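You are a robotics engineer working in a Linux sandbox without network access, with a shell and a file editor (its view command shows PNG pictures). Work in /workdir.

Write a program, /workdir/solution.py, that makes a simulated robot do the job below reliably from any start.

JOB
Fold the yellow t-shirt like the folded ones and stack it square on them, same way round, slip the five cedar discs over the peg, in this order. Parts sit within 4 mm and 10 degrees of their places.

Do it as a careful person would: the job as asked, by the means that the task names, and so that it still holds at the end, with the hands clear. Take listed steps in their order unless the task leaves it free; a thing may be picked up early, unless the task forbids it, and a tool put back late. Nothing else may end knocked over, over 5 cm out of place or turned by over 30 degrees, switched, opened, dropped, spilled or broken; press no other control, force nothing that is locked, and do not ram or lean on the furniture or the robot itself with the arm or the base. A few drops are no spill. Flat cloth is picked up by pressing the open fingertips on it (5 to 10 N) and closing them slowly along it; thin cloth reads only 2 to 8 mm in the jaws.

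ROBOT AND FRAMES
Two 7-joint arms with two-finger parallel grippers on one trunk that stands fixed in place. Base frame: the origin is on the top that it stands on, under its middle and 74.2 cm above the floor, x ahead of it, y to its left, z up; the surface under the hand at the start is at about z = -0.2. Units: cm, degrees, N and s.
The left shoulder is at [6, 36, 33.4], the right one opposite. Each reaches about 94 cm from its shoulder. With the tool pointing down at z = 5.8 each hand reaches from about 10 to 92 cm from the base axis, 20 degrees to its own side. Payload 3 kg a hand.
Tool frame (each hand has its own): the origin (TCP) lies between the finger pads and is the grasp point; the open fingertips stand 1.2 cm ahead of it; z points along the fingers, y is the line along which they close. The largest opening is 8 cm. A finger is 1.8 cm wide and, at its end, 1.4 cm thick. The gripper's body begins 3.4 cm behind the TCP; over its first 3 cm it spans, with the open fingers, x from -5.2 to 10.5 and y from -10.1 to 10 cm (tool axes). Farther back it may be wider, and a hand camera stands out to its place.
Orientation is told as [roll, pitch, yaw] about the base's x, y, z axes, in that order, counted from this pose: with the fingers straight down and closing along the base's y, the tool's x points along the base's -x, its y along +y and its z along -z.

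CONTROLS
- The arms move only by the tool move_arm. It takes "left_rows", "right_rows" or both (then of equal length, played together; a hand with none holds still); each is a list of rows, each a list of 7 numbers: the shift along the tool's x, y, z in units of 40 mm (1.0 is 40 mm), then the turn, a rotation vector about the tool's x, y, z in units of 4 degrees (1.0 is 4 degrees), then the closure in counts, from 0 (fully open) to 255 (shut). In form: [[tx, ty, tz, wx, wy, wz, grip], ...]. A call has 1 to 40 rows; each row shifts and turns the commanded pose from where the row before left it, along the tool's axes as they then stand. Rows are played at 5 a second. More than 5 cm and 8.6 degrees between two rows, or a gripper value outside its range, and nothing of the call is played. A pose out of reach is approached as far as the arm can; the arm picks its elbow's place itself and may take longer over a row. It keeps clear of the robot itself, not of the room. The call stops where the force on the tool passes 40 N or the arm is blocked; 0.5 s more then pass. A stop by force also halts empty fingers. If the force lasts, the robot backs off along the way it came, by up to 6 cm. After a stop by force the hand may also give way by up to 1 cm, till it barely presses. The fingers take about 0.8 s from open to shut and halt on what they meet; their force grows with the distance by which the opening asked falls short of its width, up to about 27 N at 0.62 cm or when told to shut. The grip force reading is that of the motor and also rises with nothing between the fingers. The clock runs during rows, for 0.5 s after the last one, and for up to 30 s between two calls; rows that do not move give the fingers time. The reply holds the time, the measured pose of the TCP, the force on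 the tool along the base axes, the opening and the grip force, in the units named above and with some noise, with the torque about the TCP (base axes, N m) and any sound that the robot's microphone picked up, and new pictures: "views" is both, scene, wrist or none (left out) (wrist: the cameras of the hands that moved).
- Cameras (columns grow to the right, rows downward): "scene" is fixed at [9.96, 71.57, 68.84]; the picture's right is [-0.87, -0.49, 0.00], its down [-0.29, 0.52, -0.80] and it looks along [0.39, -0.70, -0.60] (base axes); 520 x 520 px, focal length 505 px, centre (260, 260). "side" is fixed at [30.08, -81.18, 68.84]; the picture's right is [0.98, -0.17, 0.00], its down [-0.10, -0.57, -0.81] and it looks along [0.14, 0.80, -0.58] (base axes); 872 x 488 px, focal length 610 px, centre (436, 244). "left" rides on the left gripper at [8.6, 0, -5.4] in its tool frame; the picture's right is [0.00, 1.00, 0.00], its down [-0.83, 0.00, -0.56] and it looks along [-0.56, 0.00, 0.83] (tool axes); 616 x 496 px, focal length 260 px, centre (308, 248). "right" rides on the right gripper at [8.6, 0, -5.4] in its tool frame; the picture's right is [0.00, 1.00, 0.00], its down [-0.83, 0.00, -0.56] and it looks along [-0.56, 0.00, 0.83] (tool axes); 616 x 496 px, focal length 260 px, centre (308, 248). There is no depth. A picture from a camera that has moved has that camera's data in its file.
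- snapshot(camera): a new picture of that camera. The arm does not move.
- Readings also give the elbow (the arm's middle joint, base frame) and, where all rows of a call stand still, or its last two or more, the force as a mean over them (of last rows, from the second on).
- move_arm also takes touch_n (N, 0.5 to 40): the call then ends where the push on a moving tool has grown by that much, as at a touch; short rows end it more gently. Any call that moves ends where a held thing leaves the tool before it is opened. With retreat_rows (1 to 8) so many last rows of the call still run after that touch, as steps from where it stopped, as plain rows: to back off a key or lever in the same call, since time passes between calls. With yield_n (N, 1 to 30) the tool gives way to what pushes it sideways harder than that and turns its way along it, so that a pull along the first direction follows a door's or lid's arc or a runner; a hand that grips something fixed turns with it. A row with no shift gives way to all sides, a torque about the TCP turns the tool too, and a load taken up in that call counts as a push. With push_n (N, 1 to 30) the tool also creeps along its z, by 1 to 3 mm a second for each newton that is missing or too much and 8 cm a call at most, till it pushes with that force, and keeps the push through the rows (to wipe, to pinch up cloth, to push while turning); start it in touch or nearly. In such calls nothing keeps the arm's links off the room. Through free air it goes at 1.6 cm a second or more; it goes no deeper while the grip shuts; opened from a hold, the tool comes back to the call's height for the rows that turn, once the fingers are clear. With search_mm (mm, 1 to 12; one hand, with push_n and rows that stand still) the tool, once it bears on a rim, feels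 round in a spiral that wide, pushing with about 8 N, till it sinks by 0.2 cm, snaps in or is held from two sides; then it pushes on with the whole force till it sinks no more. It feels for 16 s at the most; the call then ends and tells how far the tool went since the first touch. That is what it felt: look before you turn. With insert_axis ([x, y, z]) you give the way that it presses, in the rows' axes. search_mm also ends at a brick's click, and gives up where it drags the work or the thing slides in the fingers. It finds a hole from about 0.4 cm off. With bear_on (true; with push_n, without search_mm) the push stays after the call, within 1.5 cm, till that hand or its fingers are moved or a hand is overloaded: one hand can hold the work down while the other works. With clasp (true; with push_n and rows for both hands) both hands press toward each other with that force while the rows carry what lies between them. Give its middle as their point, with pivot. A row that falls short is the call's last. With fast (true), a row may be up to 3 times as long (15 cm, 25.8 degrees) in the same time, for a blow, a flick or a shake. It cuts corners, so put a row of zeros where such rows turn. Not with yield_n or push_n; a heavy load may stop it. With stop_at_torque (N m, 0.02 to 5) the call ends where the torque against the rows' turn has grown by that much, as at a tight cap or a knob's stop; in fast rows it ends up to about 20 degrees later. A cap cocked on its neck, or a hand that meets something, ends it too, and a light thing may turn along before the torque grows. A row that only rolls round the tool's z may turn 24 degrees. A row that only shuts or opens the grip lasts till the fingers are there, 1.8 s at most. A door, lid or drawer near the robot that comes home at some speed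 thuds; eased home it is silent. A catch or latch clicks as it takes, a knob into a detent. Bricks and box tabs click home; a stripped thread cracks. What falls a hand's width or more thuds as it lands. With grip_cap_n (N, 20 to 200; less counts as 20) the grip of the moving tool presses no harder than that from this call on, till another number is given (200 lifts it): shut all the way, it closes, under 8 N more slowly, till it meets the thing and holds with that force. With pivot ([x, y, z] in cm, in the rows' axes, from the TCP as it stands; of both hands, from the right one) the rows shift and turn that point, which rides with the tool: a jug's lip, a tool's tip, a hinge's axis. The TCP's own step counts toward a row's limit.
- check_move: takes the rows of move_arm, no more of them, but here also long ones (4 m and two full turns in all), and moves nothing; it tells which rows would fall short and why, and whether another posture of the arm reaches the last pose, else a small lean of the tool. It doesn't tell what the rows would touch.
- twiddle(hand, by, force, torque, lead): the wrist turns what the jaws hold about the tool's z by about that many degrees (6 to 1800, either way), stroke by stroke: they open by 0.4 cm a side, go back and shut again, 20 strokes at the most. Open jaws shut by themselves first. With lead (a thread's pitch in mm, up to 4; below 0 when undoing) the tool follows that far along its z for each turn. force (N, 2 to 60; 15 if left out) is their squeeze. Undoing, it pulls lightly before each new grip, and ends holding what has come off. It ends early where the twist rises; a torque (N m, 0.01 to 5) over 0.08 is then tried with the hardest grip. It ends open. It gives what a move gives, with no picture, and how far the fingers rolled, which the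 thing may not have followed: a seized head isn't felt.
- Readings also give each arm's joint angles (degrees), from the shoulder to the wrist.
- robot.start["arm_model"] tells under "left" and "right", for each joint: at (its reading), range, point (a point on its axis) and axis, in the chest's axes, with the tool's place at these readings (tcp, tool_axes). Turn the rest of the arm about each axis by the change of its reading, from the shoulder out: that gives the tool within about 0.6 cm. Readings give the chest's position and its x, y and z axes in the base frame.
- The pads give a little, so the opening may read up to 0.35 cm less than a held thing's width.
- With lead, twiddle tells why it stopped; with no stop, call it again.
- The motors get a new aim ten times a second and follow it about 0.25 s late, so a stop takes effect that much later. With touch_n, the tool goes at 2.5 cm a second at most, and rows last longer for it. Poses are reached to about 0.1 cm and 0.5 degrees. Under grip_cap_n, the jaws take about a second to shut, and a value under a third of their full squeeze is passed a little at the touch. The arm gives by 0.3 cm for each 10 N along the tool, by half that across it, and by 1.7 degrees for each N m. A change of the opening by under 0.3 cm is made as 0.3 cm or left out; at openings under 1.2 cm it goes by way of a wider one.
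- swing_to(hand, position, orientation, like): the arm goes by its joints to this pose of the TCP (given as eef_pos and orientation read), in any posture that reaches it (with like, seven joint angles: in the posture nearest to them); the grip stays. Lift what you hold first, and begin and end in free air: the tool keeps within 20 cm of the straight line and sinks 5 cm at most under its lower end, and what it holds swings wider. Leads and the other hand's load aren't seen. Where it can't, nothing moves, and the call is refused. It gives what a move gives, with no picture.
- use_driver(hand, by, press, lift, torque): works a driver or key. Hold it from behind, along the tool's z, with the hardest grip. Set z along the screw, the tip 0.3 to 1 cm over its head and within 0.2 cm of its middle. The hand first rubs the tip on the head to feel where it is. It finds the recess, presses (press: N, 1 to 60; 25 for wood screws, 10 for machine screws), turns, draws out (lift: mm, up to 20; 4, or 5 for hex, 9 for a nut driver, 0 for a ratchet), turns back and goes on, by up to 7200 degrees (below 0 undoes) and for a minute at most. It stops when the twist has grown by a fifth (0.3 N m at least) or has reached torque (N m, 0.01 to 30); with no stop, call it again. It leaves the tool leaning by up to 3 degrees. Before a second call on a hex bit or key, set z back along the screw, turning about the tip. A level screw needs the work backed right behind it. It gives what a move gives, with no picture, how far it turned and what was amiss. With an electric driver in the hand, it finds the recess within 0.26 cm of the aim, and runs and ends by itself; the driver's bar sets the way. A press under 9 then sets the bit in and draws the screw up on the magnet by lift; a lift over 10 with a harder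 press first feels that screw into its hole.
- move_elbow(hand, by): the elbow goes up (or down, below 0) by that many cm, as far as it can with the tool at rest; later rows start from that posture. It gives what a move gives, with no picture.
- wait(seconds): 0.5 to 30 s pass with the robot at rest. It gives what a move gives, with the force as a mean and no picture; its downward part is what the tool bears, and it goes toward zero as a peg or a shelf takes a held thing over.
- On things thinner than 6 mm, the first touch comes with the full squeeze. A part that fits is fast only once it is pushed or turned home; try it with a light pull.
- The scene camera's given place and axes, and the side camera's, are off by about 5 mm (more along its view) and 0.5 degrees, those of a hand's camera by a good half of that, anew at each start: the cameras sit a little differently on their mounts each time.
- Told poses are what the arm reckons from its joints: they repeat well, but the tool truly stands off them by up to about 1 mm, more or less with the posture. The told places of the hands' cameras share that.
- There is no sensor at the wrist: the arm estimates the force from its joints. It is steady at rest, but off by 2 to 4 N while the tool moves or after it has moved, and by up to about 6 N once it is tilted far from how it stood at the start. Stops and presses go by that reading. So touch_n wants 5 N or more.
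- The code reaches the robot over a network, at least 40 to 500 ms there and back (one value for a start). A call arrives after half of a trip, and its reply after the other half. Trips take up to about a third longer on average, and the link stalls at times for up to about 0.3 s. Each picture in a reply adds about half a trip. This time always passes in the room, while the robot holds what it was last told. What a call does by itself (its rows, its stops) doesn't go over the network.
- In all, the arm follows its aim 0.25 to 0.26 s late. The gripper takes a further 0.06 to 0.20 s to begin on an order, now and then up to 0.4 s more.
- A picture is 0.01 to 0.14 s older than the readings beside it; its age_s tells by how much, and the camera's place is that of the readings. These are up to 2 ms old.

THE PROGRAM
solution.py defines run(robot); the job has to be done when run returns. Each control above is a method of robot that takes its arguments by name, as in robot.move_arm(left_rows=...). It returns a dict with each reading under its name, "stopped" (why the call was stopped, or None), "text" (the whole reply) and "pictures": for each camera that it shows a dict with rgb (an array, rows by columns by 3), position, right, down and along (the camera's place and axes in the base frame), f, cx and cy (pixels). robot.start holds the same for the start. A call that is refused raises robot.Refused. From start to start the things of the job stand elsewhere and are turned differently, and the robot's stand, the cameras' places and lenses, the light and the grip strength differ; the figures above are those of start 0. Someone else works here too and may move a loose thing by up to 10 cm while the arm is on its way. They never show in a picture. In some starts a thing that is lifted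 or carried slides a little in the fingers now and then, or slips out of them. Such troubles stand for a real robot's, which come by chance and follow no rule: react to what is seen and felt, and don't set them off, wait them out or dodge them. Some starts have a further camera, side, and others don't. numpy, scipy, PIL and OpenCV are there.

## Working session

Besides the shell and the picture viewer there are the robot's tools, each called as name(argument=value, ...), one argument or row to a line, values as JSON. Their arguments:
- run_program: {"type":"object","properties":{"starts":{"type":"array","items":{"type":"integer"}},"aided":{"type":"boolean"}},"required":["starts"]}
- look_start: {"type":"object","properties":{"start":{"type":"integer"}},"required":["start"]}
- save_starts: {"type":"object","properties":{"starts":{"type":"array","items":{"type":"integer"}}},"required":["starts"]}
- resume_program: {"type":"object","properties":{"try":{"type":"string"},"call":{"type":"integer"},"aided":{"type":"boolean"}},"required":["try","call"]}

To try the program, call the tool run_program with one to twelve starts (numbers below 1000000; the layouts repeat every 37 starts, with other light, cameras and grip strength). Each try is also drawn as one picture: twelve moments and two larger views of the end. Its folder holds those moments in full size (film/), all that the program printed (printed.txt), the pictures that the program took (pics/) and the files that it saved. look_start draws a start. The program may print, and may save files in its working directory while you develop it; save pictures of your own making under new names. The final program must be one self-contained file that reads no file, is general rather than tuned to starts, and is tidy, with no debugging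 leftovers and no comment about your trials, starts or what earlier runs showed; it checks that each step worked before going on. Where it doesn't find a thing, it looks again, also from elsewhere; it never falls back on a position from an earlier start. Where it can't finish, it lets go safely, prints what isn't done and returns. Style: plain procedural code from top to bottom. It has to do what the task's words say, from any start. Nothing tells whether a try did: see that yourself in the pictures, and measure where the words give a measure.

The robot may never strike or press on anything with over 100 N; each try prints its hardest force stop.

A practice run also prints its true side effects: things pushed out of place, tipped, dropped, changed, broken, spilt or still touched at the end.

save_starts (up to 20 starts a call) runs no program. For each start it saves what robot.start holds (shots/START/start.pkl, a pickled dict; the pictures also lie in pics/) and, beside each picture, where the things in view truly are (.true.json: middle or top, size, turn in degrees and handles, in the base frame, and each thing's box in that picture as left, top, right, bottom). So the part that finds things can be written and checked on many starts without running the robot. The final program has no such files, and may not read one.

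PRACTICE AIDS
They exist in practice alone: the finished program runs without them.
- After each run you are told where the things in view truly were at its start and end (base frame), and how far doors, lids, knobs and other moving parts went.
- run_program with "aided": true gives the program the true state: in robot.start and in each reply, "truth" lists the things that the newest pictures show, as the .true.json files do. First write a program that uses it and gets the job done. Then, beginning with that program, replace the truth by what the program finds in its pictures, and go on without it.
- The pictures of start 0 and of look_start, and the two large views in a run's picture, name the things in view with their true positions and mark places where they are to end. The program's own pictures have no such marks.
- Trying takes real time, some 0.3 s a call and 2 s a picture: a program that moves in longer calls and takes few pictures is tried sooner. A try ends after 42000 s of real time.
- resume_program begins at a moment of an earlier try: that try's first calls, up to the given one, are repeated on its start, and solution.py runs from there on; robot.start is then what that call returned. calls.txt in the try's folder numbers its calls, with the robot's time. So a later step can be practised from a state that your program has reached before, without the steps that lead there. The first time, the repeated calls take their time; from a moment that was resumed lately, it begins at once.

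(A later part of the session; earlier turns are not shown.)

View /workdir/runs/055_start550/film.png

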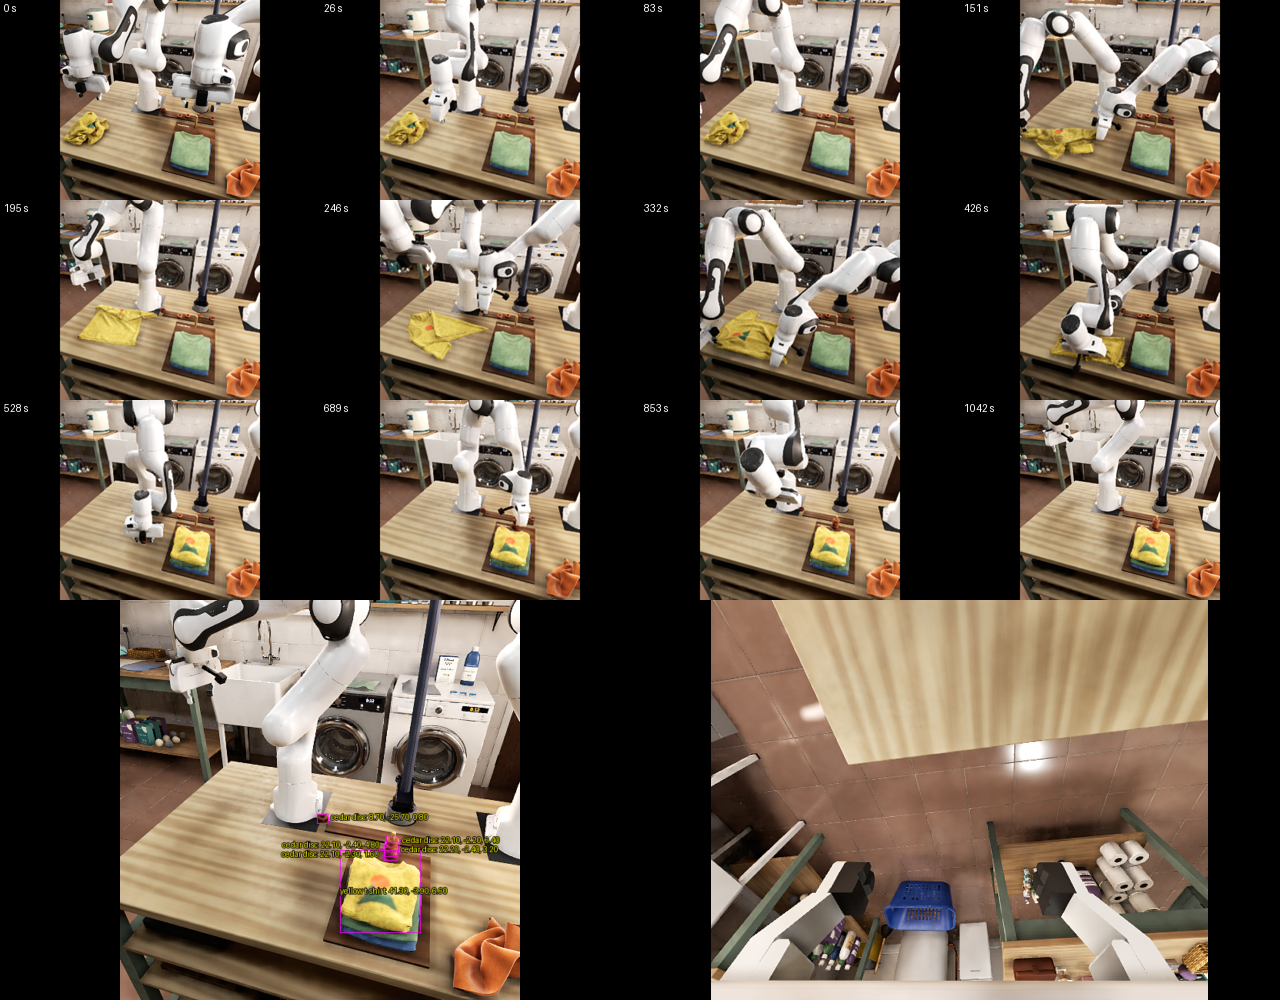

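```bash
cd /workdir && cat src/6_discs.py src/7_run.py
```

```text
# ---------------------------------------------------------------- the discs

def strain(room):
    return 1.4 * np.maximum(0, 2.5 - room) ** 2


def make_way_for(hand):
    other = OTHER[hand]
    azimuth = -100 * np.sign(MID_YAW[other])
    aside = place(other, SHOULDER[other][:2] + 34 * unit(azimuth), 36, azimuth)
    if not is_at(other, aside):
        swing(other, aside)


def locate_peg():
    """Find the peg from two views half a turn apart. They also tell how far the right camera sits off its told place."""
    make_way_for("right")
    yaws, peg, seen = np.arange(0, 180, 15), world["peg"], []
    yaw = yaws[np.argmax(np.minimum(*[leeway("right", eye_pose("right", peg, 27, yaws + turn, 34.2)) for turn in (0, 180)]))]
    for turn in (0, 180):
        swing("right", eye_pose("right", peg, 27, yaw + turn, 34.2))
        for _ in range(4):
            go({"right": eye_pose("right", peg, 27, yaw + turn, 34.2)}, gap=8)
            aim, peg = peg, find_peg(picture("right"), peg, 5)
            if peg is None:
                return False
            if length(peg - aim) < 0.4:
                break
        seen.append(peg)
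    world["peg"] = np.mean(seen, axis=0)
    world["camera_shift"]["right"] += np.clip((world["peg"] - peg) @ measured_axes("right"), -1, 1)
    return True


def view_of(spot):
    make_way_for("right")
    return view_from_above("right", spot, 38, 0)


def loose_discs(pic, on_rim):
    for spots in [False, True] if on_rim else [False]:
        discs = [disc for disc in find_discs(pic, 2.2, spots) if length(disc - world["peg"][:2]) > 2.4
                 and length(disc - pic["position"][:2]) < 28 and sample(world["obstacles"]["pile"][0], disc) < 0]
        if discs:
            break
    return discs


def look_for_discs(everywhere):
    """Locate the peg anew if it has moved, and find the discs that lie loose round it or farther off."""
    pic = view_of(world["peg"])
    peg = find_peg(pic, world["peg"], 12)
    if peg is not None and length(peg - world["peg_from_above"]) > 0.2:
        world["peg"] = peg
        locate_peg()
        pic = view_of(world["peg"])
        peg = find_peg(pic, world["peg"], 2)
        world["peg_from_above"] = world["peg"] if peg is None else peg
    discs = [disc + (world["peg"] - world["peg_from_above"])[:2] for disc in loose_discs(pic, everywhere)]
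    around = frame_at(world["peg"][:2], heading(world["work"][1]))
    for offset in [(-5, -25), (-5, 18), (18, -24), (18, 10), (5, -50), (-16, -14)]:
        if everywhere and not discs:
            discs = loose_discs(view_of(out_of(around, offset)), True)
    return discs


def stood_off(q, by):
    """A pose shifted the way that the hand leans."""
    return q + np.r_[by * min(length(q[4:]) / 20, 1) * unit(heading(q[4:])), 0, 0, 0, 0]


def way_down(q):
    """Stops from high over a disc down to it: along the fingers, and more steeply at the end."""
    return [raised(backed(q, 13 / np.cos(np.radians(length(q[4:])))), 2.5), raised(backed(q, 1.2), 1.4), q]


def shortfall(hand, way):
    return world["robot"].check_move(**{hand + "_rows": rows_through(hand, np.array(way))})["text"]


def plan_grasp(discs, failed):
    """A hand and a pose for picking up one of the discs, with the fingers and the hand clear of all else."""
    yaw, lean = (g.ravel() for g in np.meshgrid(np.arange(0, 360, 6), (0, 12, -12, 24, -19, -24, -28, 35, 44)))
    choices = []
    for index, disc in enumerate(discs):
        others = np.array([np.r_[other, world["table_z"] + 1.6] for other in discs if other is not disc] + [(0, 0, -50)])
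        for hand in HANDS:
            poses = place(hand, disc, world["table_z"] + 1.6, yaw, lean[:, None] * unit(yaw))
            lowest = (HULL @ np.swapaxes(tool_axes(poses), -1, -2))[..., 2].min(-1) + 1.6
            crowded = np.maximum(0, DISC_RADIUS + 1 - clearance(poses, others, 5.6))
            costs = (3 * strain(leeway(hand, poses) + 0.5) + 25 * crowded ** 2 + 1000 * (lowest < 0.3)
                     + abs(lean) / 8 + 5 * (hand == "left") + 2 * index)
            for _, missed in filter(lambda grasp: grasp[0] == hand and length(grasp[1][:2] - disc) < 1.5, failed):
                costs += 15 + 60 * (length(wrap(poses[:, 3:] - missed[3:])) < 25)
            choices += [(costs[i], hand, poses[i]) for i in np.argsort(costs)[:30] if costs[i] < 250]
    for _, hand, q in sorted(choices, key=lambda choice: choice[0]):
        make_way_for(hand)
        if "no clear posture" not in shortfall(hand, way_down(stood_off(q, 1.3))[::2]):
            return hand, q
    return None


def has_disc(hand):
    return world["gap"][hand] == 0 and 0.85 * DISC_HEIGHT < reading(hand, "finger_gap") < WIDEST_DISC


def come_over_disc(hand, q, top):
    """Come over a disc and look once more. Gives the pose put right (None if the disc is gone), and whether its hole shows."""
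    grip([hand], [8])
    if swing(hand, way_down(q)[0]):
        pic = picture(hand)
        for on_rim in (False, True):
            for disc in sorted(find_discs(pic, top - 0.6 * on_rim, on_rim), key=lambda found: length(found - q[:2])):
                if length(disc - q[:2]) < 3 - 0.6 * on_rim:
                    return np.r_[disc, q[2:]], not on_rim
    return None, False


def lower_to_disc(hand, q, opening):
    """Lower the fingers until they touch or are at the pose. Gives the fingertips' height over the table."""
    if go(*[{hand: stop} for stop in way_down(q)[:-1]], speed=2.5, gap=opening, touch_n=12) and touch_down(hand, q):
        go({hand: raised(pose(hand), 0.1)})
    return pose(hand)[2] - TIP - world["table_z"]


def set_disc_down(hand, spot):
    """Carry the disc to the bare spot and put it down there, level as it was picked up."""
    now = pose(hand)
    turns = np.arange(-180, 180, 15)
    poses = place(hand, spot, world["table_z"] + 3.2, now[3] + turns, length(now[4:]) * unit(heading(now[4:]) + turns))
    q = poses[np.argmin(strain(leeway(hand, poses) - 3) + abs(poses[:, 3] - now[3]) / 100)]
    go(*[{hand: stop} for stop in way_down(now)[1::-1]], speed=16)
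    if has_disc(hand) and swing(hand, raised(q, 14)) and has_disc(hand):
        go({hand: q}, speed=16)
    if has_disc(hand) and touch_down(hand, raised(pose(hand), q[2] - 2.2 - pose(hand)[2])):
        go({hand: raised(pose(hand), 0.15)})
    held = has_disc(hand)
    let_go([hand], 5.6)
    return held and length(pose(hand)[:2] - spot[:2]) < 7


def close_on_disc(hand):
    """Shut the fingers. If they meet something wider than a disc, that is the board under it, and they take hold above that."""
    grip([hand], [4.5, 0, 0])
    if reading(hand, "finger_gap") > WIDEST_DISC:
        grip([hand], [reading(hand, "finger_gap") + 0.6] * 2)
        go({hand: raised(pose(hand), world["table_z"] + BOARD_TOP + 0.5 + TIP - pose(hand)[2])}, speed=2, touch_n=9)
        grip([hand], [4.5, 0, 0])
    return has_disc(hand)


def fetch_disc(hand, q, spot):
    """Pick a disc up and bring it to the bare spot. Close to the robot, the fingers take it with their front edges."""
    q = come_over_disc(hand, q, 2.2)[0]
    for short in [] if q is None else np.arange(0, 1.7, 0.15):
        if "fall short" not in shortfall(hand, way_down(stood_off(q, short))):
            if lower_to_disc(hand, stood_off(q, short), 5.2) < 1.8 and close_on_disc(hand):
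                return set_disc_down(hand, spot)
            let_go([hand], max(5.2, reading(hand, "finger_gap") + 0.6))
            break
    return False


def grip_centred(disc, spot):
    """Take the disc at the bare spot, centring it in the right hand by closing twice, a quarter turn apart.

    A disc that stands on its rim is leant over instead, so that it falls flat."""
    make_way_for("right")
    q, flat = come_over_disc("right", np.r_[disc, world["table_z"] + TIP + 0.2, spot[3:]], DISC_HEIGHT)
    if q is None:
        return False
    if lower_to_disc("right", q, 6.5) < 0.6:
        grip(["right"], [4.5, 4, 0, 6.5])
        go({"right": pose("right") - (0, 0, 0, 90, 0, 0)}, turn=80)
        grip(["right"], [4.5, 4, 0, 0])
    now, width = pose("right"), reading("right", "finger_gap")
    if has_disc("right") and flat and abs(width - 2 * DISC_RADIUS) < 0.45:
        return True
    if has_disc("right") and not flat:
        lean = 33 * unit(now[3] + 90) if width < 3.4 else 42 * unit(now[3])
        go({"right": raised(now, 2.5)}, {"right": np.r_[raised(now, 1.9)[:4], lean]}, speed=8)
    let_go(["right"], width + 1.8 if has_disc("right") else 6.5)
    return False


def slip_over_peg(spot):
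    """Bring the held disc over the peg, feel it on, and let it go as far down as the hand gets."""
    peg, now = world["peg"], pose("right")
    on_top = place("right", peg, now[2] + PEG_TOP, heading(peg - SHOULDER["right"]) + 45)
    if go({"right": raised(now, PEG_TOP + 3)}, {"right": raised(on_top, 3)}, {"right": raised(on_top, 1)}):
        for feeling in ({}, {"search_mm": 4}):
            if has_disc("right") and touch_down("right", raised(on_top, -1.2)) and pose("right")[2] > on_top[2] - 0.5:
                grip(["right"], [0] * 8, push_n=7, **feeling)
        for _ in range(3):
            if has_disc("right") and -2 < pose("right")[2] - on_top[2] < -0.5:
                touch_down("right", raised(pose("right"), peg[2] - 2.7 - pose("right")[2]))
    on_peg = has_disc("right") and pose("right")[2] < on_top[2] - 0.9 and length(pose("right")[:2] - peg[:2]) < 1.5
    if has_disc("right") and not on_peg:
        set_disc_down("right", spot)
        locate_peg()
    else:
        let_go(["right"], 5.6)
    return on_peg


def thread_discs():
    """Slip the discs over the peg, one by one. True if all are on it."""
    for name, top in (("low", BOARD_TOP), ("pile", PILE_TOP + 3.5)):
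        world["obstacles"][name] = (world["obstacles"][name][0], top)
    world["peg_from_above"] = world["peg"] + (0, 0, 1)
    spot, failed, count, worked = bare_spot(world["free"]), [], 0, True
    for _ in range(3 * DISCS):
        discs = [] if worked else [disc for disc in loose_discs(view_of(spot), True) if length(disc - spot[:2]) < 12]
        discs += [disc for disc in look_for_discs(count < DISCS and not discs) if all(length(disc - seen) > 2.5 for seen in discs)]
        if not discs:
            break
        discs.sort(key=lambda disc: length(disc - spot[:2]))
        disc, worked = discs[0], length(discs[0] - spot[:2]) < 2
        if not worked:
            disc, grasp = spot[:2], plan_grasp(discs, failed)
            worked = grasp is not None and fetch_disc(*grasp, spot)
            if grasp is not None and not worked:
                failed.append(grasp)
        worked = worked and grip_centred(disc, spot) and slip_over_peg(spot)
        count += worked
    return count >= DISCS and not discs


# ---------------------------------------------------------------- the job

def run(robot):
    world.update(robot=robot, reply=robot.start, gap=dict.fromkeys(HANDS, 8), table_z=0.0, obstacles={}, lay_costs={},
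                 camera_shift={hand: np.zeros(3) for hand in HANDS}, moves_left=75, missed=0, creases=0, tried=[], last_tip=np.inf)
    found = survey()
    if not found:
        print("The pile, the peg or the shirt wasn't found.")
    fault = fold_shirt() if found else np.inf
    if fault > NEAT:
        print("Not done: the shirt isn't folded and stacked squarely.")
    if not (np.isfinite(fault) and thread_discs()):
        print("Not done: not all five discs are on the peg.")
    look_from({hand: clear_of_work(hand) for hand in HANDS})
```

```bash
cd /workdir && cat src/5_shirt.py
```

```text
# ---------------------------------------------------------------- handling the shirt

def has_cloth(hand):
    return world["gap"][hand] == 0 and reading(hand, "finger_gap") > 0.08


def arms_are_clear():
    arms = [balls_of(hand, np.array(reading(hand, "joint angles"))) for hand in HANDS]
    return gap_between(*arms) > 1 and "blocked" not in str(world["reply"]["stopped"])


def pinch(stop, width):
    """Press the open fingertips on the cloth and close them slowly. True if every hand has the layers that it should.

    After too thin a pinch, the fingers spread the cloth out again and try a wider one."""
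    for opening in np.minimum(width + np.array([0, 1.3]), 7.9):
        if not go({hand: raised(q, 3) for hand, q in stop.items()}, speed=18, gap=opening):
            break
        go({hand: raised(q, length(q[4:]) / 80 - 0.35) for hand, q in stop.items()}, speed=2.4, touch_n=9)
        if not arms_are_clear():
            break
        closing = list(np.linspace(opening, 0, int(opening / 0.75) + 1))
        grip(stop, [opening] * 2 + closing + [0], push_n=6.5)
        if min(reading(hand, "finger_force") for hand in stop) < 15:
            grip(stop, [0] * 3)
        if all(LEAST_GAP[width] < reading(hand, "finger_gap") < THICKEST_CLOTH for hand in stop):
            world["missed"] = 0
            return True
        grip(stop, closing[::-1])
    world["missed"] = world["missed"] % 3 + 1
    return False


def stops_of(move):
    """The stops of a move: from over its pinch, by way of the pinch, which is the third, to its end."""
    return [dict(zip(HANDS, poses)) for poses in zip(*hand_paths(move, move["style"])[0].values())]


def take_hold(move, width):
    """Bring the arms over a move's pinch in the rehearsed postures, and pinch. True if both hands have cloth."""
    above, _, stop = stops_of(move)[:3]
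    world["tried"] += stop.items()
    return bring(above, move["style"].reshape(2, -1)[:, 0]) and pinch(stop, width)


def carry(*stops, **options):
    return go(*stops, **options) and all(map(has_cloth, stops[0]))


def trail_out(hand):
    """Let the shirt hang from one hand, then trail it out along the table."""
    other = OTHER[hand]
    look_from({other: rest_pose(other)})
    stops = plan_trail(hand)
    if carry(*stops[:2], speed=30, turn=60) or has_cloth(hand):
        go(stops[2])
        world.update(tried=[], last_tip=pose(hand)[:2])
    let_go([hand], 3)


def give_up_hold():
    """After a hold went wrong, get the shirt back onto the table and the hands off it."""
    holding = [hand for hand in HANDS if has_cloth(hand)]
    high = holding and pose(holding[-1])[2] > world["table_z"] + 6
    keep = holding[-1:] if high else []
    others = [hand for hand in HANDS if hand not in keep and world["gap"][hand] < 8]
    if others:
        let_go(others, 4)
    if keep:
        trail_out(keep[0])


def lay_down(stops, speed):
    """Carry the cloth through these stops, and let go of it for the last one."""
    if not (all(map(has_cloth, HANDS)) and carry(*stops[:-2], speed=speed)):
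        return give_up_hold()
    grip(HANDS, [2.8])
    go(stops[-1], speed=10)
    world.update(tried=[], last_tip=np.inf)
    return True


def lift_and_lay(move):
    """Pinch two points, let the shirt hang taut between them, and lay it down as planned."""
    lay, top = move["lay"], np.argmax(move["profile"][:, 0] > 1)
    width = CREASE_PINCH if move["hold"][0] == "crease" else CORNER_PINCH
    if not (take_hold(move, width) and carry(*stops_of(move)[3:top], speed=28, turn=55)):
        return give_up_hold()
    spread = np.r_[(move["slack"] + 0.6) / 2 * unit(lay[2]), 0, 0, 0, 0]
    go({"left": pose("left") + spread, "right": pose("right") - spread}, speed=1.6, touch_n=5)
    lay[3] = length(pose("left")[:2] - pose("right")[:2]) - 0.6
    return lay_down(stops_of(move)[top:], 22)


def lift_by_a_tip(tips, height=0.0):
    """Pinch the best of these corners, which lie at this height, and trail the shirt out by it.

    After a trail, the best is far from where the shirt was held, as that hung lowest."""
    turn, lean = (g.ravel() for g in np.meshgrid((0, 180, 30, -30, 60, -60), (0, 15, -15)))
    choices = []
    for (blunt, point, inward), hand in itertools.product(tips, HANDS):
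        yaw = heading(inward) + turn
        poses = place(hand, point, world["table_z"] + height + PINCH_Z, yaw, -lean[:, None] * unit(yaw))
        paths = np.linspace(raised(poses, CLEAR_Z), poses, 3, axis=1)
        costs = length(rehearse({hand: paths}, {hand: upright(hand, paths[:, 0])})) ** 2 + abs(turn) % 170 / 12 + abs(lean) / 10
        costs += 100 * blunt + 40 * (hand == "left") + wariness(hand, point) + 2 * max(0, 30 - length(point - world["last_tip"]))
        choices.append((costs.min(), hand, poses[np.argmin(costs)]))
    if not choices:
        return False
    hand, q = cheapest(choices)[1:]
    world["tried"].append((hand, q))
    if hand == "left":
        look_from({"right": rest_pose("right")})
    if not (swing(hand, raised(q, CLEAR_Z)) and pinch({hand: q}, CORNER_PINCH)):
        return give_up_hold()
    trail_out(hand)
    return True


def next_move(shirt, done):
    """The best move with both hands, if there is one. After three creases that led nowhere, it starts over at the sleeves."""
    error, lie = fit_shirt(shirt)
    offers = holds_on(shirt, lie) if error < (0.75 if shirt["dot"] is None else 0.85) else []
    move = best_move([(cost + MOVE_COST * done[-4:-1].count(hold[0]), hold, spots) for cost, hold, spots in offers
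                      if world["creases"] < 3 or hold[0] == "sleeves"])
    return best_move(holds_by_tips(shirt)) if move is None and done[-2:] != ["sleeves", "sleeves"] else move


def fold_first_side():
    """Open the shirt out, hold by hold, until it lies face up with one side folded under. Gives its lie."""
    done = []
    while world["moves_left"] > 0:
        world["moves_left"] -= 1
        shirt = look_at_shirt()
        if shirt is None:
            return None
        on_pile = CELLS[np.minimum(shirt["depth"], depth_in(world["pile"]["mask"])) > 2.8]
        if len(on_pile):
            lift_by_a_tip([(0, min(on_pile, key=sum), world["pile"]["frame"][2])], PILE_TOP + 0.4)
            continue
        move = next_move(shirt, done)
        done.append(move["hold"][0] if move else "trail")
        world["creases"] = 0 if done[-1] in ("trail", "sleeves") else world["creases"] + (done[-1] == "crease")
        if move is None:
            lift_by_a_tip(tips_of(shirt))
        elif lift_and_lay(move) and done[-1] == "crease":
            held = held_points(move["hold"])
            turn = move["lay"][2] - heading(held[0] - held[1])
            origin = out_of(frame_at(out_of(lay_frame(move["lay"]), (0, -1)), turn), -held.mean(0))
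            return np.r_[origin, turn, 90 - 90 * move["hold"][1], abs(held[0, 0])]
    return None


def fold_second_side(lie):
    """Check the first fold, then lift the other side at its crease and lay it so that its flap goes under."""
    shirt = look_at_shirt()
    if shirt is None:
        return None
    side = -np.sign(unit(lie[3])[0])
    error, lie = refine(lie, shirt)
    ends = held_points(("crease", side, 1))
    narrow = past_crease(lie, ends * (-1, 1))
    if error > 0.9 or abs(narrow).max() > 2.5 or sleeve_on_top(shirt, lie, side):
        return None
    spots = crease_spots(shirt, lie, ends + np.outer(narrow, (0.7 * side, 0)))[:, :2]
    move = min([with_style(side_move(spots[::order], -side * unit(lie[2]))) for order in (1, -1)], key=lambda plan: plan["cost"])
    if not take_hold(move, CREASE_PINCH):
        return give_up_hold()
    return lie[2] if lay_down(stops_of(move)[3:], 16) else None


def sides_of(outline, stations):
    """The least and the greatest x of an outline at these values of y."""
    near = [outline[np.argsort(abs(outline[:, 1] - y))[:8], 0] for y in stations]
    return np.min(near, 1), np.max(near, 1)


def strip_frame(shirt, turn):
    """The middle of the strip and the way to its collar, or None if it isn't straight, even and face up."""
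    box, size = box_of(shirt["outline"], turn)
    stations = np.linspace(-0.4, 0.35, 9) * size[1]
    low, high = sides_of(into(box, shirt["outline"]), stations)
    slope, middle = np.polyfit(stations, (low + high) / 2, 1)
    strip = frame_at(out_of(box, (middle, 0)), heading(box[1]) - np.degrees(slope))
    excess = high - low - strip_width()
    even = -2.4 < excess.min() and excess.max() < 3 and abs(np.median(excess)) < 1.8 and abs(size[1] - SHIRT_LENGTH - 1.5) < 4
    return strip if even and shirt["dot"] is not None and all(abs(into(strip, shirt["dot"]) - (0, 10)) < (2.2, 4)) else None


def pat_flat(stop):
    """From where they let go of the fold, the hands pat their way toward the collar, then part."""
    along, across = world["pile"]["frame"][1:]
    steps = [(4, 0, 4)] + [(-back, 0, up) for back in (3, 7.5, 12) for up in (4, 0, -0.2, 4)] + [(-10, 6, 12)]
    go(*[{hand: stop[hand] + np.r_[x * along + side * y * across, z, 0, 0, 0] for hand, side in zip(HANDS, (1, -1))}
         for x, y, z in steps], speed=8)


def stack_on_pile(turn):
    """Check the strip, lift it across its middle, and lay it on the pile with the hem half underneath."""
    look_at_pile()
    shirt = look_at_shirt()
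    strip = shirt and strip_frame(shirt, turn)
    if strip is None:
        return None
    move = with_style(pile_move(out_of(strip, cross_ends())))
    stops = stops_of(move)
    if not (move["cost"] < too_costly() and take_hold(move, WIDE_PINCH) and carry(*stops[3:-8])):
        return give_up_hold()
    if not lay_down(stops[-8:], 14):
        return None
    pat_flat(stops[-3])
    return True


def collar_offset(shirt, frame):
    """How far to the side the collar lies: it is the notch between two points at the near end of the outline."""
    half = round(HALF_SHIRT[7, 0] * PX)
    ys = np.arange(-2 * half, 2 * half + 1) / PX
    bare = np.sum(sample(shirt["depth"], out_of(frame, grid_of(np.arange(-15, -4, 0.1), ys))) < 0, axis=0, dtype=float)
    notch = 2 * bare[half:-half] - bare[:-2 * half] - bare[2 * half:]
    return ys[half + np.argmax(ndimage.gaussian_filter1d(notch, 2))]


def fault_on_pile():
    """Look at the shirt on the pile. Gives by how many cm it is worst out of square, in itself and with the others."""
    shirt, pile = find_shirt(over_pile(), PILE_TOP + 1.5), world["pile"]
    if shirt is None or shirt["dot"] is None:
        return np.inf
    frame, half = pile["frame"], (pile["size"] + 0.7) / 2
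    outline, dot = into(frame, shirt["outline"]), into(frame, shirt["dot"])
    edges = np.array([-outline.min(0), outline.max(0)]) - half
    sides = abs(np.array(sides_of(outline[:, ::-1], np.linspace(-7, 9, 9))))
    jut, inset = (sides.max(1) - np.median(sides, 1)).max(), half[1] - sides.min()
    past_collar = dot[0] - outline[:, 0].min() - (SHIRT_LENGTH - DOT[1])
    green = (-redness(shirt["rgb"]) > pile["level"]) & (shirt["rgb"][..., 1] > np.maximum(40, shirt["rgb"][..., 2]))
    uncovered = area(green & ~shirt["mask"] & (depth_in(pile["mask"]) > -5)) / pile["size"][0]
    return max(abs(edges).max(), abs(edges.sum(0)).max(), 1.6 * jut, 1.4 * past_collar, 0.8 * inset, uncovered, abs(dot[1]),
               abs(collar_offset(shirt, frame)), 1.5 * flap_edge(shirt, frame, dot + (-4, -6.5), dot + (8, 6.5)))


def persisting(step, argument):
    """Do a step, and again where it went for a hold in vain. Gives None if it didn't get done."""
    for _ in range(3):
        outcome = None if argument is None else step(argument)
        if outcome is not None or not world["tried"]:
            break
    return outcome


def fold_shirt():
    """Fold the shirt and stack it, beginning again where a step went wrong. Gives by how many cm it lies out of square."""
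    fault, allowed = np.inf, NEAT - 0.7
    while fault > allowed and world["moves_left"] > 20 * (fault <= NEAT) + 5 * np.isfinite(fault):
        stacked = persisting(stack_on_pile, persisting(fold_second_side, fold_first_side()))
        fault, allowed = (fault_on_pile(), min(NEAT, allowed + 0.25)) if stacked else (np.inf, allowed)
    return fault
```

```bash
cd /workdir && cat src/1_base.py
```

```text
"""Fold the yellow t-shirt, stack it on the folded ones, then slip the five cedar discs over the peg.

Units are cm, degrees and N, in the base frame. A hand's pose is [x, y, z, yaw, lean_x, lean_y]:
the lean tells which way, and by how many degrees, the wrist stands off from straight above the fingers.
"""
import itertools

import cv2
import numpy as np
from scipy import ndimage, optimize
from scipy.spatial.transform import Rotation

# The robot.
HANDS = ("left", "right")
OTHER = {"left": "right", "right": "left"}
SHOULDER = {"left": np.array([6.0, 36.0, 33.4]), "right": np.array([6.0, -36.0, 33.4])}
MID_YAW = {"left": -45.0, "right": 45.0}
DOWN = np.diag([-1.0, 1.0, -1.0])
CAMERA = np.array([8.6, 0.0, -5.4])
TIP = 1.2
HULL = np.array([(10.3, 2.3, -4.4), (10.3, -2.3, -4.4), (6, 0, -3.4), (3, 10, -3.4), (3, -10, -3.4), (-3, 10, -3.4),
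                 (-3, -10, -3.4), (0, 5, -3.4), (0, -5, -3.4), (-5.2, 0, -3.4)])
# Its fixed parts as upright cylinders: x, y, radius, foot, top.
POSTS = [(-1, 0, 2.5, 0, 120), (0, 0, 4.5, 0, 12), (5, 36, 10, 0, 60), (5, -36, 10, 0, 60),
         (6, 36, 13, 27, 40), (6, -36, 13, 27, 40)]
POLE_LEAN = 0.08
# An arm's joints: link length, offset and twist (Denavit-Hartenberg), angle at the reading 0, and the readings' range.
JOINTS = np.array([(0, 0, 0, 0, -164, 164), (0, 0, -90, 0, -99, 99), (0, 31.6, 90, 0, -164, 164), (8.25, 0, 90, 0, 40, 174),
                   (-8.25, 38.4, -90, 0, -164, 164), (0, 0, 90, 180, -33, 179), (8.8, 20.7, 90, 180, -209, 119)])
# An elbow that is bent more than this makes the hand press unsteadily.
STEADY_ELBOW = 163
SENSE = {"left": np.array([-1, 1, -1, -1, -1, -1, -1]), "right": np.array([1, 1, 1, -1, 1, -1, 1])}
# The right arm's shape as balls: link, x, y, z, radius. The first eight are its foot and upper arm. The left is its mirror image.
BALLS = np.array([(0, 0, 0, -28, 10), (0, 0, 0, -20, 7), (0, 0, 0, -12, 6.5), (0, 0, -7, 0, 6.4), (1, 0, 0, 7, 6.7), (1, 0, 0, 0, 6),
                  (1, 0, -10, 2, 6), (1, 0, -17, 0, 5.7), (2, 0, 0, -8, 6), (2, 8.25, 5.5, 0, 5.5), (3, 0, 0, 5.5, 5.5),
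                  (3, -8.25, 8, 0, 5.8), (4, 0, 0, -23, 5.6), (4, 0, 5, -17, 4.3), (4, 0, 8.5, -10, 3.9), (4, 0, 8, 0, 5.2),
                  (4, 0, 0, 0, 5), (5, 8.8, 3.5, 0, 4.6), (5, 8.8, -2, 0, 4.6), (6, 0, 0, -12.7, 4.6), (6, 0, 7.3, -6.2, 4.3),
                  (6, 0, -7.3, -6.2, 4.3), (6, 0, -6.5, -11.5, 3.3), (6, 0, 0, -7, 3.6), (6, 8.4, 0, -6, 3.7), (6, 0, 0, -1, 2.8)])

# The flat shirt: u runs across from its middle line, v from the hem to the collar.
HALF_SHIRT = np.array([[0, 0], [15.9, 0], [15.9, 25], [18.5, 22.5], [24.7, 29], [13.3, 37], [6.2, 40.3],
                       [5.3, 41.6], [3.5, 39.9], [0, 39.5]])
SHIRT = np.vstack([HALF_SHIRT, HALF_SHIRT[::-1] * [-1, 1]])
SHIRT_LENGTH, DOT = HALF_SHIRT[:, 1].max(), np.array([0.0, 30.0])
HEM, SLEEVE, SEAM = HALF_SHIRT[[1, 4, 5]]
# The two-handed holds that open a shirt out, from the last one back to the first.
STEPS = ("crease", "edge", "diagonal", "sleeves")
PINCH_Z, LAY_Z, SLOW_Z, CLEAR_Z = 1.8, 2.8, 4.4, 17.0
# The wider a pinch, the more layers it takes: a corner, both the front and the back, or those and the flaps under them.
CORNER_PINCH, CREASE_PINCH, WIDE_PINCH = 3.3, 4.5, 7.0
LEAST_GAP, THICKEST_CLOTH = {CORNER_PINCH: 0.08, CREASE_PINCH: 0.27, WIDE_PINCH: 0.54}, 1.4
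# The strip is made this much narrower than the pile, as its shoulders spread when it hangs doubled.
SPREAD = 1.8
# The knit is taut between two hands once it is drawn out by this much.
STRETCH = 1.7
PILE_TOP, NEAT = 4.8, 2.5
# A style tells for each hand: how far the elbow is swung; the wrist's outward lean at the pinch, at the top of the lay and
# at its end; its forward lean at the top and at the end; its twist at the pinch, and how that changes on the way up.
# The rows are: usual, least, most, and the scale of the cost.
STYLE = np.tile([(0, 15, 15, 15, 0, 0, 0, 0), (-90, -22, -40, -22, -40, -32, -85, -60),
                 (90, 20, 45, 20, 40, 12, 85, 60), (50, 20, 30, 20, 30, 10, 40, 30)], 2)
# A lay on the table ends with this much more forward lean, and the one on the pile has this much more outward lean.
BOW, TUCK = 17, 8
MOVE_COST = 40

# The cedar discs.
DISCS, DISC_RADIUS, DISC_HEIGHT, WIDEST_DISC = 5, 1.8, 1.6, 4.2
BOARD_TOP, PEG_TOP = 0.8, 9.6

# Maps of the table are indexed [x, y], with PX cells a centimetre.
PX = 5
MAP_CORNER = np.array([-15.0, -110.0])
CELLS = MAP_CORNER + np.indices((115 * PX, 185 * PX)).transpose(1, 2, 0) / PX

# The robot, its last readings, and what has been found out about the table.
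world = {}


# ---------------------------------------------------------------- geometry

def unit(angle):
    return np.stack([np.cos(np.radians(angle)), np.sin(np.radians(angle))], -1)


def heading(v):
    return np.degrees(np.arctan2(v[..., 1], v[..., 0]))


def length(v):
    return np.linalg.norm(v, axis=-1)


def wrap(angle):
    return (angle + 180) % 360 - 180


def cheapest(choices):
    return min(choices, key=lambda choice: choice[0])


def frame_at(origin, angle):
    """A plane frame is three rows: its origin and its two axes."""
    return np.array([origin, unit(angle), unit(angle + 90)])


def out_of(frame, points):
    points = np.asarray(points, float)
    return (frame[..., :1, :] if points.ndim > 1 else frame[..., 0, :]) + points @ frame[..., 1:, :]


def into(frame, points):
    return (points - frame[0]) @ frame[1:].T


def grid_of(xs, ys):
    return np.stack(np.meshgrid(xs, ys, indexing="ij"), -1)


def interpolated(rows, marks, ticks):
    return np.stack([np.interp(ticks, marks, column) for column in np.transpose(rows)], 1)


def resample(polygon, step):
    closed = np.vstack([polygon, polygon[:1]])
    walked = np.r_[0, np.cumsum(length(np.diff(closed, axis=0)))]
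    return interpolated(closed, walked, np.arange(0, walked[-1], step))


def sample(grid, points):
    cells = (np.asarray(points, float)[..., :2] - MAP_CORNER) * PX
    return ndimage.map_coordinates(grid, cells.reshape(-1, 2).T, order=1, mode="nearest").reshape(cells.shape[:-1])


def depth_in(mask):
    """The distance to a region's rim: above zero inside it, below zero outside."""
    inside, outside = (cv2.distanceTransform(m.astype(np.uint8), cv2.DIST_L2, 0) for m in (mask, ~mask))
    return np.clip(np.where(mask, inside - 0.5, 0.5 - outside) / PX, -200, 200)


def region(polygon):
    corners = np.round((polygon - MAP_CORNER)[:, ::-1] * PX * 16).astype(np.int32)
    return cv2.fillPoly(np.zeros(CELLS.shape[:2], np.uint8), [corners], 1, shift=4) > 0


# ---------------------------------------------------------------- the arms

def place(hand, xy, z, yaw, lean=(0, 0)):
    """A pose, or many, with the yaw counted within the wrist's range."""
    xy, lean = np.asarray(xy, float), np.asarray(lean, float)
    mid = heading(xy[..., :2] - SHOULDER[hand][:2]) + MID_YAW[hand]
    return np.stack(np.broadcast_arrays(xy[..., 0], xy[..., 1], z, mid + wrap(yaw - mid), lean[..., 0], lean[..., 1]), -1)


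def raised(q, by):
    return q + np.array([0, 0, by, 0, 0, 0])


def backed(q, by):
    """A pose drawn back along its fingers."""
    return q - np.r_[by * tool_axes(q)[:, 2], 0, 0, 0]


def tool_axes(q):
    rows = q.reshape(-1, 6)
    lean = Rotation.from_rotvec(rows[:, [5, 4, 3]] * [-1, 1, 0], degrees=True).as_matrix()
    yaw = Rotation.from_rotvec(rows[:, [5, 4, 3]] * [0, 0, 1], degrees=True).as_matrix()
    return (lean @ yaw @ DOWN).reshape(q.shape[:-1] + (3, 3))


def reading(hand, name):
    return world["reply"][hand + "_" + name]


def measured_axes(hand):
    return Rotation.from_euler("xyz", reading(hand, "orientation"), degrees=True).as_matrix() @ DOWN


def pose(hand):
    axes, position = measured_axes(hand), reading(hand, "eef_pos")
    lean = unit(heading(-axes[:, 2])) * np.degrees(np.arccos(np.clip(-axes[2, 2], -1, 1)))
    upright = Rotation.from_rotvec([lean[1], -lean[0], 0], degrees=True).as_matrix() @ axes
    return place(hand, position, position[2], heading(-upright[:, 0]), lean)


def is_at(hand, q):
    off = pose(hand) - q
    return length(off[:3]) < 1.2 and length(wrap(off[3:])) < 6


def is_near(hand, q):
    return length(pose(hand) - q) < 9


def rest_pose(hand):
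    return place(hand, (40, 52) if hand == "left" else (30, -66), 34, -30 if hand == "left" else 30)


def clear_of_work(hand):
    """A hand's pose, lifted over all that is on the table."""
    return raised(pose(hand), max(0, world["table_z"] + CLEAR_Z - pose(hand)[2]))


def clearance(q, points, gap):
    """How far points keep from the fingers, the palm and the camera of a hand at these poses."""
    local = (points - q[..., None, :3]) @ tool_axes(q)
    local[..., 1] = abs(local[..., 1])
    boxes = np.array([[(-0.9, gap / 2, -3.4), (0.9, gap / 2 + 1.7, TIP)], [(-4, 0, -25), (4, 10.1, -3.4)],
                      [(-5.2, 0, -25), (11, 2.5, -3.4)]])
    return np.min([length(local - np.clip(local, low, high)).min(-1) for low, high in boxes], axis=0)


def hand_room(hand, q):
    """By how many cm poses keep within the wrist's turn and the hand clear of the things on the table."""
    hull = q[..., None, :3] + HULL @ np.swapaxes(tool_axes(q), -1, -2)
    room = [(175 - abs(wrap(q[..., 3] - heading(q[..., :3] - SHOULDER[hand]) - MID_YAW[hand]))) / 4,
            2 + 3 * (hull[..., 2].min(-1) - world["table_z"] - 0.6)]
    for depth, top in world["obstacles"].values():
        room.append(2 * np.maximum(-sample(depth, hull), hull[..., 2] - world["table_z"] - top).min(-1))
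    if "peg" in world:
        room.append(2 * clearance(q, world["peg"] - np.outer([0, 2.5, 5, 7.5], (0, 0, 1)), 6) - 3)
    return np.min(room, axis=0)


def leeway(hand, q):
    """By how many cm poses keep within the arm's reach and clear of the robot and the things on the table."""
    axes = tool_axes(q)
    along = axes[..., 2]
    stem = q[..., :3] - 20.7 * along
    outward = (stem - SHOULDER[hand]) * [1, 1, 0]
    offset = outward - along * np.sum(outward * along, -1, keepdims=True)
    wrist = stem - 8.8 * offset / length(offset)[..., None]
    span = length(wrist - SHOULDER[hand])
    twist = abs(wrap(q[..., 3] - heading(outward) - MID_YAW[hand]))
    room = [70.5 - span, span - 22.5, length(outward) - 21, (158 - twist) / 4, hand_room(hand, q)]
    hull = q[..., None, :3] + HULL @ np.swapaxes(axes, -1, -2)
    for x, y, radius, foot, top in POSTS:
        parts = [(hull, 1.0), (stem[..., None, :], 5.0)] + [(wrist[..., None, :], 8.0)] * int(y != SHOULDER[hand][1])
        for points, thick in parts:
            over = abs(points[..., 2] - (foot + top) / 2) - (top - foot) / 2
            room.append(np.maximum(np.hypot(points[..., 0] - x, points[..., 1] - y) - radius, over).min(-1) - thick)
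    return np.min(room, axis=0)


def links(hand, joints):
    """The origin and the three axes of each of an arm's links. The last is the tool."""
    turns = unit(joints * SENSE[hand] + JOINTS[:, 3])[..., None]
    origin, (x, y, z) = SHOULDER[hand], np.eye(3)
    frames = np.empty(joints.shape + (4, 3))
    for i, ((reach, offset), (cos, sin)) in enumerate(zip(JOINTS[:, :2], unit(JOINTS[:, 2]))):
        y, z = cos * y + sin * z, cos * z - sin * y
        origin = origin + reach * x + offset * z
        x, y = turns[..., i, 0, :] * x + turns[..., i, 1, :] * y, turns[..., i, 0, :] * y - turns[..., i, 1, :] * x
        for row, vector in enumerate((origin, x, y, z)):
            frames[..., i, row, :] = vector
    return frames


def postures(hand, joints, path):
    """An arm's joints along a path of poses. Like the robot, it turns them as little as it can at each step."""
    goals, found = tool_axes(path), []
    for i in range(path.shape[-2]):
        for _ in range(3 if i else 10):
            frames = links(hand, joints)
            points, axes = frames[..., 0, :], frames[..., 3, :] * SENSE[hand][:, None]
            rates = np.concatenate([np.cross(axes, points[..., 6:, :] - points) / 40, axes], -1)
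            miss = np.concatenate([(path[..., i, :3] - points[..., 6, :]) / 40,
                                   np.cross(frames[..., 6, 1:, :], goals[..., i, :, :], axisb=-2).sum(-2) / 2], -1)
            step = np.degrees(rates @ np.linalg.solve(np.swapaxes(rates, -1, -2) @ rates + 0.002 * np.eye(6), miss[..., None]))[..., 0]
            joints = joints + step * 40 / np.maximum(40, length(step))[..., None]
        found.append(joints)
    return np.stack(found, -2)


def upright(hand, q, swung=0.0):
    """Joints from which an arm comes to a pose with its elbow upright, or swung aside."""
    sense, azimuth = SENSE[hand][0], heading(q[..., :3] - 20 * tool_axes(q)[..., 2] - SHOULDER[hand])
    return np.stack(np.broadcast_arrays(sense * azimuth - swung, 15, swung, 110, 0, 55, sense * (azimuth - q[..., 3])), -1)


def posture_at(hand, q, swung):
    return postures(hand, upright(hand, q, swung), q[None])[0]


def balls_of(hand, joints):
    link, local = BALLS[:, 0].astype(int), BALLS[:, 1:4].copy()
    local[np.arange(len(link)), 1 + link % 2] *= SENSE[hand][0]
    middles = out_of(links(hand, joints)[..., link, :, :], local[:, None])[..., 0, :]
    return np.concatenate([middles, 0 * middles[..., :1] + BALLS[:, 4:]], -1)


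def gap_between(a, b):
    """The least gap between two sets of balls (x, y, z, radius)."""
    squares = length(a[..., :3])[..., None] ** 2 + length(b[..., None, :, :3]) ** 2 - 2 * a[..., :3] @ np.swapaxes(b[..., :3], -1, -2)
    return (np.sqrt(abs(squares)) - a[..., 3:] - b[..., None, :, 3]).min((-1, -2))


def cramped(room):
    """A fault that grows as a room falls below 3 cm, and steeply near 0."""
    return sum(slope * np.maximum(0, start - room) for start, slope in ((3, 0.5), (1.3, 2.5), (0.2, 6)))


def rehearse(paths, starts):
    """Go through the hands' paths in thought. Gives faults for joint limits, reach and collisions."""
    rooms, arms = [], []
    for hand, path in paths.items():
        joints = postures(hand, starts[hand], path)
        arms.append(balls_of(hand, joints))
        x, y, z, radius = np.moveaxis(arms[-1], -1, 0)
        rooms += [np.minimum((joints - JOINTS[:, 4]) / 5, (JOINTS[:, 5] - joints) / (5, 4, 5, 2, 5, 5, 5)).min(-1),
                  3.2 - 2 * length(arms[-1][..., -1, :3] + tool_axes(path)[..., 2] - path[..., :3]),
                  (np.hypot(x + POLE_LEAN * z, y) - radius - np.interp(z, (6, 14, 22), (6, 4.2, 2.8))).min(-1),
                  gap_between(arms[-1][..., :8, :], arms[-1][..., 13:, :]) - 2.5,
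                  np.where(path[..., 2] < world["table_z"] + PINCH_Z + 0.3, (STEADY_ELBOW - joints[..., 3]) / 6, 3),
                  hand_room(hand, path) + 0.5]
    if len(arms) == 2:
        rooms.append(gap_between(*arms) - 1.5)
    return cramped(np.concatenate(np.broadcast_arrays(*rooms), -1))


# ---------------------------------------------------------------- moving

def counts(gap):
    return float(np.clip(255 * (1 - gap / 8), 0, 255))


def play(rows, **options):
    robot = world["robot"]
    try:
        world["reply"] = robot.move_arm(**{hand + "_rows": r for hand, r in rows.items()}, **options)
    except robot.Refused:
        return False
    return not world["reply"]["stopped"]


def rows_through(hand, path):
    position, axes, rows = np.array(reading(hand, "eef_pos")), measured_axes(hand), []
    for q, turned in zip(path, tool_axes(path)):
        step = np.r_[axes.T @ (q[:3] - position), Rotation.from_matrix(axes.T @ turned).as_rotvec(degrees=True)]
        rows.append([*map(float, step / 4), counts(world["gap"][hand])])
        position, axes = q[:3], turned
    return rows


def follow(paths, **options):
    """Play a row for each pose of the hands' paths. True if the hands arrived."""
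    for first in range(0, max(map(len, paths.values())), 40):
        parts = {hand: path[first:first + 40] for hand, path in paths.items()}
        rows = {hand: rows_through(hand, part) for hand, part in parts.items()}
        stride = max(max(length(row[:3]) / 1.22, length(row[3:6]) / 2.1) for r in rows.values() for row in r)
        if stride > 3 or not play(rows, **options, **({"fast": True} if stride > 1 else {})):
            return False
        if not all(is_at(hand, part[-1]) for hand, part in parts.items()):
            return False
    return True


def go(*stops, speed=22.0, turn=38.0, gap=None, **options):
    """Move through stops, each a dict of a pose for every moving hand. True if the hands arrived.

    Close over the table they sink and rise slowly. Where an arm falls short on the way, it cuts that corner."""
    marks, fine = np.arange(len(stops) + 1), np.linspace(0, len(stops), 30 * len(stops) + 1)
    ways = np.array([interpolated([pose(hand)] + [stop[hand] for stop in stops], marks, fine) for hand in stops[0]])
    if gap is not None:
        world["gap"].update(dict.fromkeys(stops[0], gap))
    steps, sunk = np.diff(ways, axis=1), -np.diff(np.minimum(ways[..., 2], world["table_z"] + SLOW_Z))
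    seconds = np.max([length(steps[..., :3]) / speed, length(steps[..., 3:]) / turn, sunk / 2.5, -sunk / 6], (0, 1))
    due = np.r_[0, np.cumsum(5 * seconds + 1e-8)]
    ticks = np.linspace(0, due[-1], int(np.ceil(due[-1])) + 1)[1:]
    paths = {hand: interpolated(way, due, ticks) for hand, way in zip(stops[0], ways)}
    for _ in range(3):
        if follow(paths, **options):
            return True
        off = sum(length((path - pose(hand)) / (1, 1, 1, 2, 2, 2)) for hand, path in paths.items())
        if world["reply"]["stopped"] or len(off) == 1:
            break
        paths = {hand: path[min(np.argmin(off) + 2, len(off) - 1):] for hand, path in paths.items()}
    return False


def swing_straight(hand, q, joints):
    robot = world["robot"]
    try:
        world["reply"] = robot.swing_to(
            hand=hand, position=q[:3].tolist(), like=joints.tolist(),
            orientation=Rotation.from_matrix(tool_axes(q) @ DOWN).as_euler("xyz", degrees=True).tolist())
    except robot.Refused:
        return False
    return is_at(hand, q)


def swing(hand, q, swung=0.0):
    """Lift a hand and bring it to a pose by the arm's joints, with the elbow upright or swung aside. True if it arrived.

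    Where the direct way is barred, it swings to where it has more room and goes straight on from there."""
    if not is_at(hand, clear_of_work(hand)):
        go({hand: clear_of_work(hand)})
    roomy = np.array([44, 0.7 * SHOULDER[hand][1], 30])
    way = np.linspace(q, np.r_[roomy, q[3:]], 9)
    joints = postures(hand, upright(hand, q, swung), way)
    if swing_straight(hand, q, joints[0]):
        return True
    go({hand: np.r_[0.75 * pose(hand)[:3] + 0.25 * roomy, pose(hand)[3:]]})
    return any(swing_straight(hand, way[i], joints[i]) for i in (0, 2, 4, 8)) and go({hand: q}, speed=15)


def plan_approach(stop, joints):
    """Which of two hands swings first, and to what pose and joints, so that the arms keep well apart.

    That is its own pose, or one beside it where it waits for the other hand."""
    offs = np.array([np.zeros(6)] + [np.r_[by * unit(azimuth), by / 4, 0, 0, 0] for by in (12, 24) for azimuth in range(0, 360, 30)])
    choices = []
    for hand, other in OTHER.items():
        ways = np.linspace(stop[hand], stop[hand] + offs, 4, axis=1)
        waiting = postures(hand, joints[hand], ways)[:, -1]
        first, last = (balls_of(hand, np.linspace(waiting, end, 16, axis=1)) for end in (reading(hand, "joint angles"), joints[hand]))
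        second = balls_of(other, np.linspace(reading(other, "joint angles"), joints[other], 30))
        gaps = np.array([gap_between(a, b).min(-1) for a, b in ((first, second[0]), (last[:, :1], second), (last, second[-1]))])
        costs = sum(cramped(gaps - 3) ** 2) + (length(rehearse({hand: ways[:, -1:]}, {hand: waiting})) ** 2 + 2) * length(offs) / 12
        best = np.argmin(costs)
        choices.append((costs[best], hand, ways[best, -1], waiting[best]))
    return cheapest(choices)[1:]


def bring(stop, swung=(0, 0)):
    """Lift the hands and swing them to these poses. True if they came near.

    Where one arm bars the other's way, it goes back and lets that one go first."""
    if not all(is_at(hand, clear_of_work(hand)) for hand in stop):
        go({hand: clear_of_work(hand) for hand in stop})
    swung, order = dict(zip(HANDS, swung)), list(stop)
    joints = {hand: posture_at(hand, q, swung[hand]) for hand, q in stop.items()}
    if len(stop) == 2:
        first, q, waiting = plan_approach(stop, joints)
        order = (OTHER[first], first) if is_at(first, q) or swing_straight(first, q, waiting) else (first, OTHER[first])
    for hand in order:
        other = OTHER[hand]
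        if not (is_at(hand, stop[hand]) or swing(hand, stop[hand], swung[hand]) or is_near(hand, stop[hand])):
            if other in stop and not is_at(other, rest_pose(other)) and swing(other, rest_pose(other)):
                swing(hand, stop[hand], swung[hand])
                swing(other, stop[other], swung[other])
    return all(is_near(hand, q) for hand, q in stop.items())


def touch_down(hand, q):
    """Lower a hand slowly toward a pose until it touches. True if it touched."""
    go({hand: q}, speed=1.0, touch_n=6)
    return bool(world["reply"]["stopped"])


def grip(hands, gaps, **options):
    world["gap"].update(dict.fromkeys(hands, gaps[-1]))
    return play(dict.fromkeys(hands, [[0, 0, 0, 0, 0, 0, counts(gap)] for gap in gaps]), **options)


def let_go(hands, gap):
    """Open the fingers and draw them back."""
    grip(hands, [gap])
    return go({hand: backed(pose(hand), 7) for hand in hands})
```

```bash
cd /workdir && head -3 runs/055_start550/calls.txt | cut -c1-300; grep -vc check_move runs/055_start550/calls.txt; awk '{print $0}' runs/055_start550/calls.txt | grep -v check_move | tail -120 | cut -c1-150
```

```text
1 1.9 s swing_to
2 4.2 s swing_to
3 4.4 s snapshot
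345
232 649.9 s move_arm
233 652.9 s move_arm
234 653.8 s move_arm
235 654.9 s move_arm
236 656.4 s move_arm
237 657.7 s move_arm
238 659.0 s move_arm
239 661.3 s swing_to
240 661.5 s snapshot
241 667.6 s move_arm
242 670.9 s move_arm
243 673.2 s move_arm
244 675.1 s move_arm
245 677.2 s move_arm
246 681.7 s move_arm
247 684.8 s move_arm
248 685.7 s move_arm
249 689.4 s move_arm
250 690.5 s move_arm
251 691.6 s move_arm
252 692.5 s move_arm
253 695.2 s swing_to
254 696.5 s move_arm
255 696.7 s snapshot
257 698.1 s move_arm
258 700.0 s swing_to
259 700.3 s snapshot
261 706.8 s move_arm
262 710.2 s move_arm
263 711.1 s move_arm
264 713.3 s move_arm
265 715.6 s move_arm
266 718.2 s swing_to
267 720.4 s move_arm
268 723.4 s move_arm
269 724.4 s move_arm
270 725.5 s move_arm
271 727.0 s move_arm
272 728.1 s move_arm
273 729.2 s move_arm
274 731.1 s swing_to
275 731.3 s snapshot
276 737.7 s move_arm
277 741.0 s move_arm
278 742.9 s move_arm
279 744.8 s move_arm
280 747.1 s move_arm
281 751.6 s move_arm
282 754.5 s move_arm
283 755.5 s move_arm
284 759.5 s move_arm
285 760.6 s move_arm
286 761.6 s move_arm
287 762.5 s move_arm
288 765.2 s swing_to
289 766.4 s move_arm
290 766.5 s snapshot
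291 771.7 s swing_to
293 772.8 s move_arm
294 778.6 s swing_to
295 778.9 s snapshot
297 786.2 s move_arm
298 789.0 s move_arm
299 789.9 s move_arm
300 791.7 s move_arm
301 793.2 s move_arm
302 794.5 s move_arm
303 795.6 s move_arm
304 801.8 s swing_to
305 805.7 s swing_to
306 806.0 s snapshot
307 808.1 s swing_to
308 808.4 s snapshot
309 813.5 s swing_to
370 829.6 s swing_to
371 829.9 s snapshot
372 832.1 s swing_to
373 832.3 s snapshot
374 837.4 s swing_to
435 853.4 s swing_to
436 853.6 s snapshot
437 856.0 s swing_to
438 856.2 s snapshot
439 861.4 s swing_to
500 877.4 s swing_to
501 877.6 s snapshot
502 879.8 s swing_to
503 880.0 s snapshot
504 885.1 s swing_to
565 900.9 s swing_to
566 901.1 s snapshot
567 903.3 s swing_to
568 903.6 s snapshot
569 908.8 s swing_to
630 924.8 s swing_to
631 925.0 s snapshot
632 927.4 s swing_to
633 927.6 s snapshot
634 932.8 s swing_to
695 948.8 s swing_to
696 949.0 s snapshot
697 951.4 s swing_to
698 951.6 s snapshot
699 956.7 s swing_to
760 972.9 s swing_to
761 973.1 s snapshot
762 975.4 s swing_to
763 975.6 s snapshot
764 980.7 s swing_to
825 996.8 s swing_to
826 997.0 s snapshot
827 999.2 s swing_to
828 999.5 s snapshot
829 1004.6 s swing_to
890 1020.8 s swing_to
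891 1021.0 s snapshot
892 1023.4 s swing_to
893 1023.5 s snapshot
894 1028.6 s swing_to
955 1042.2 s move_arm
```

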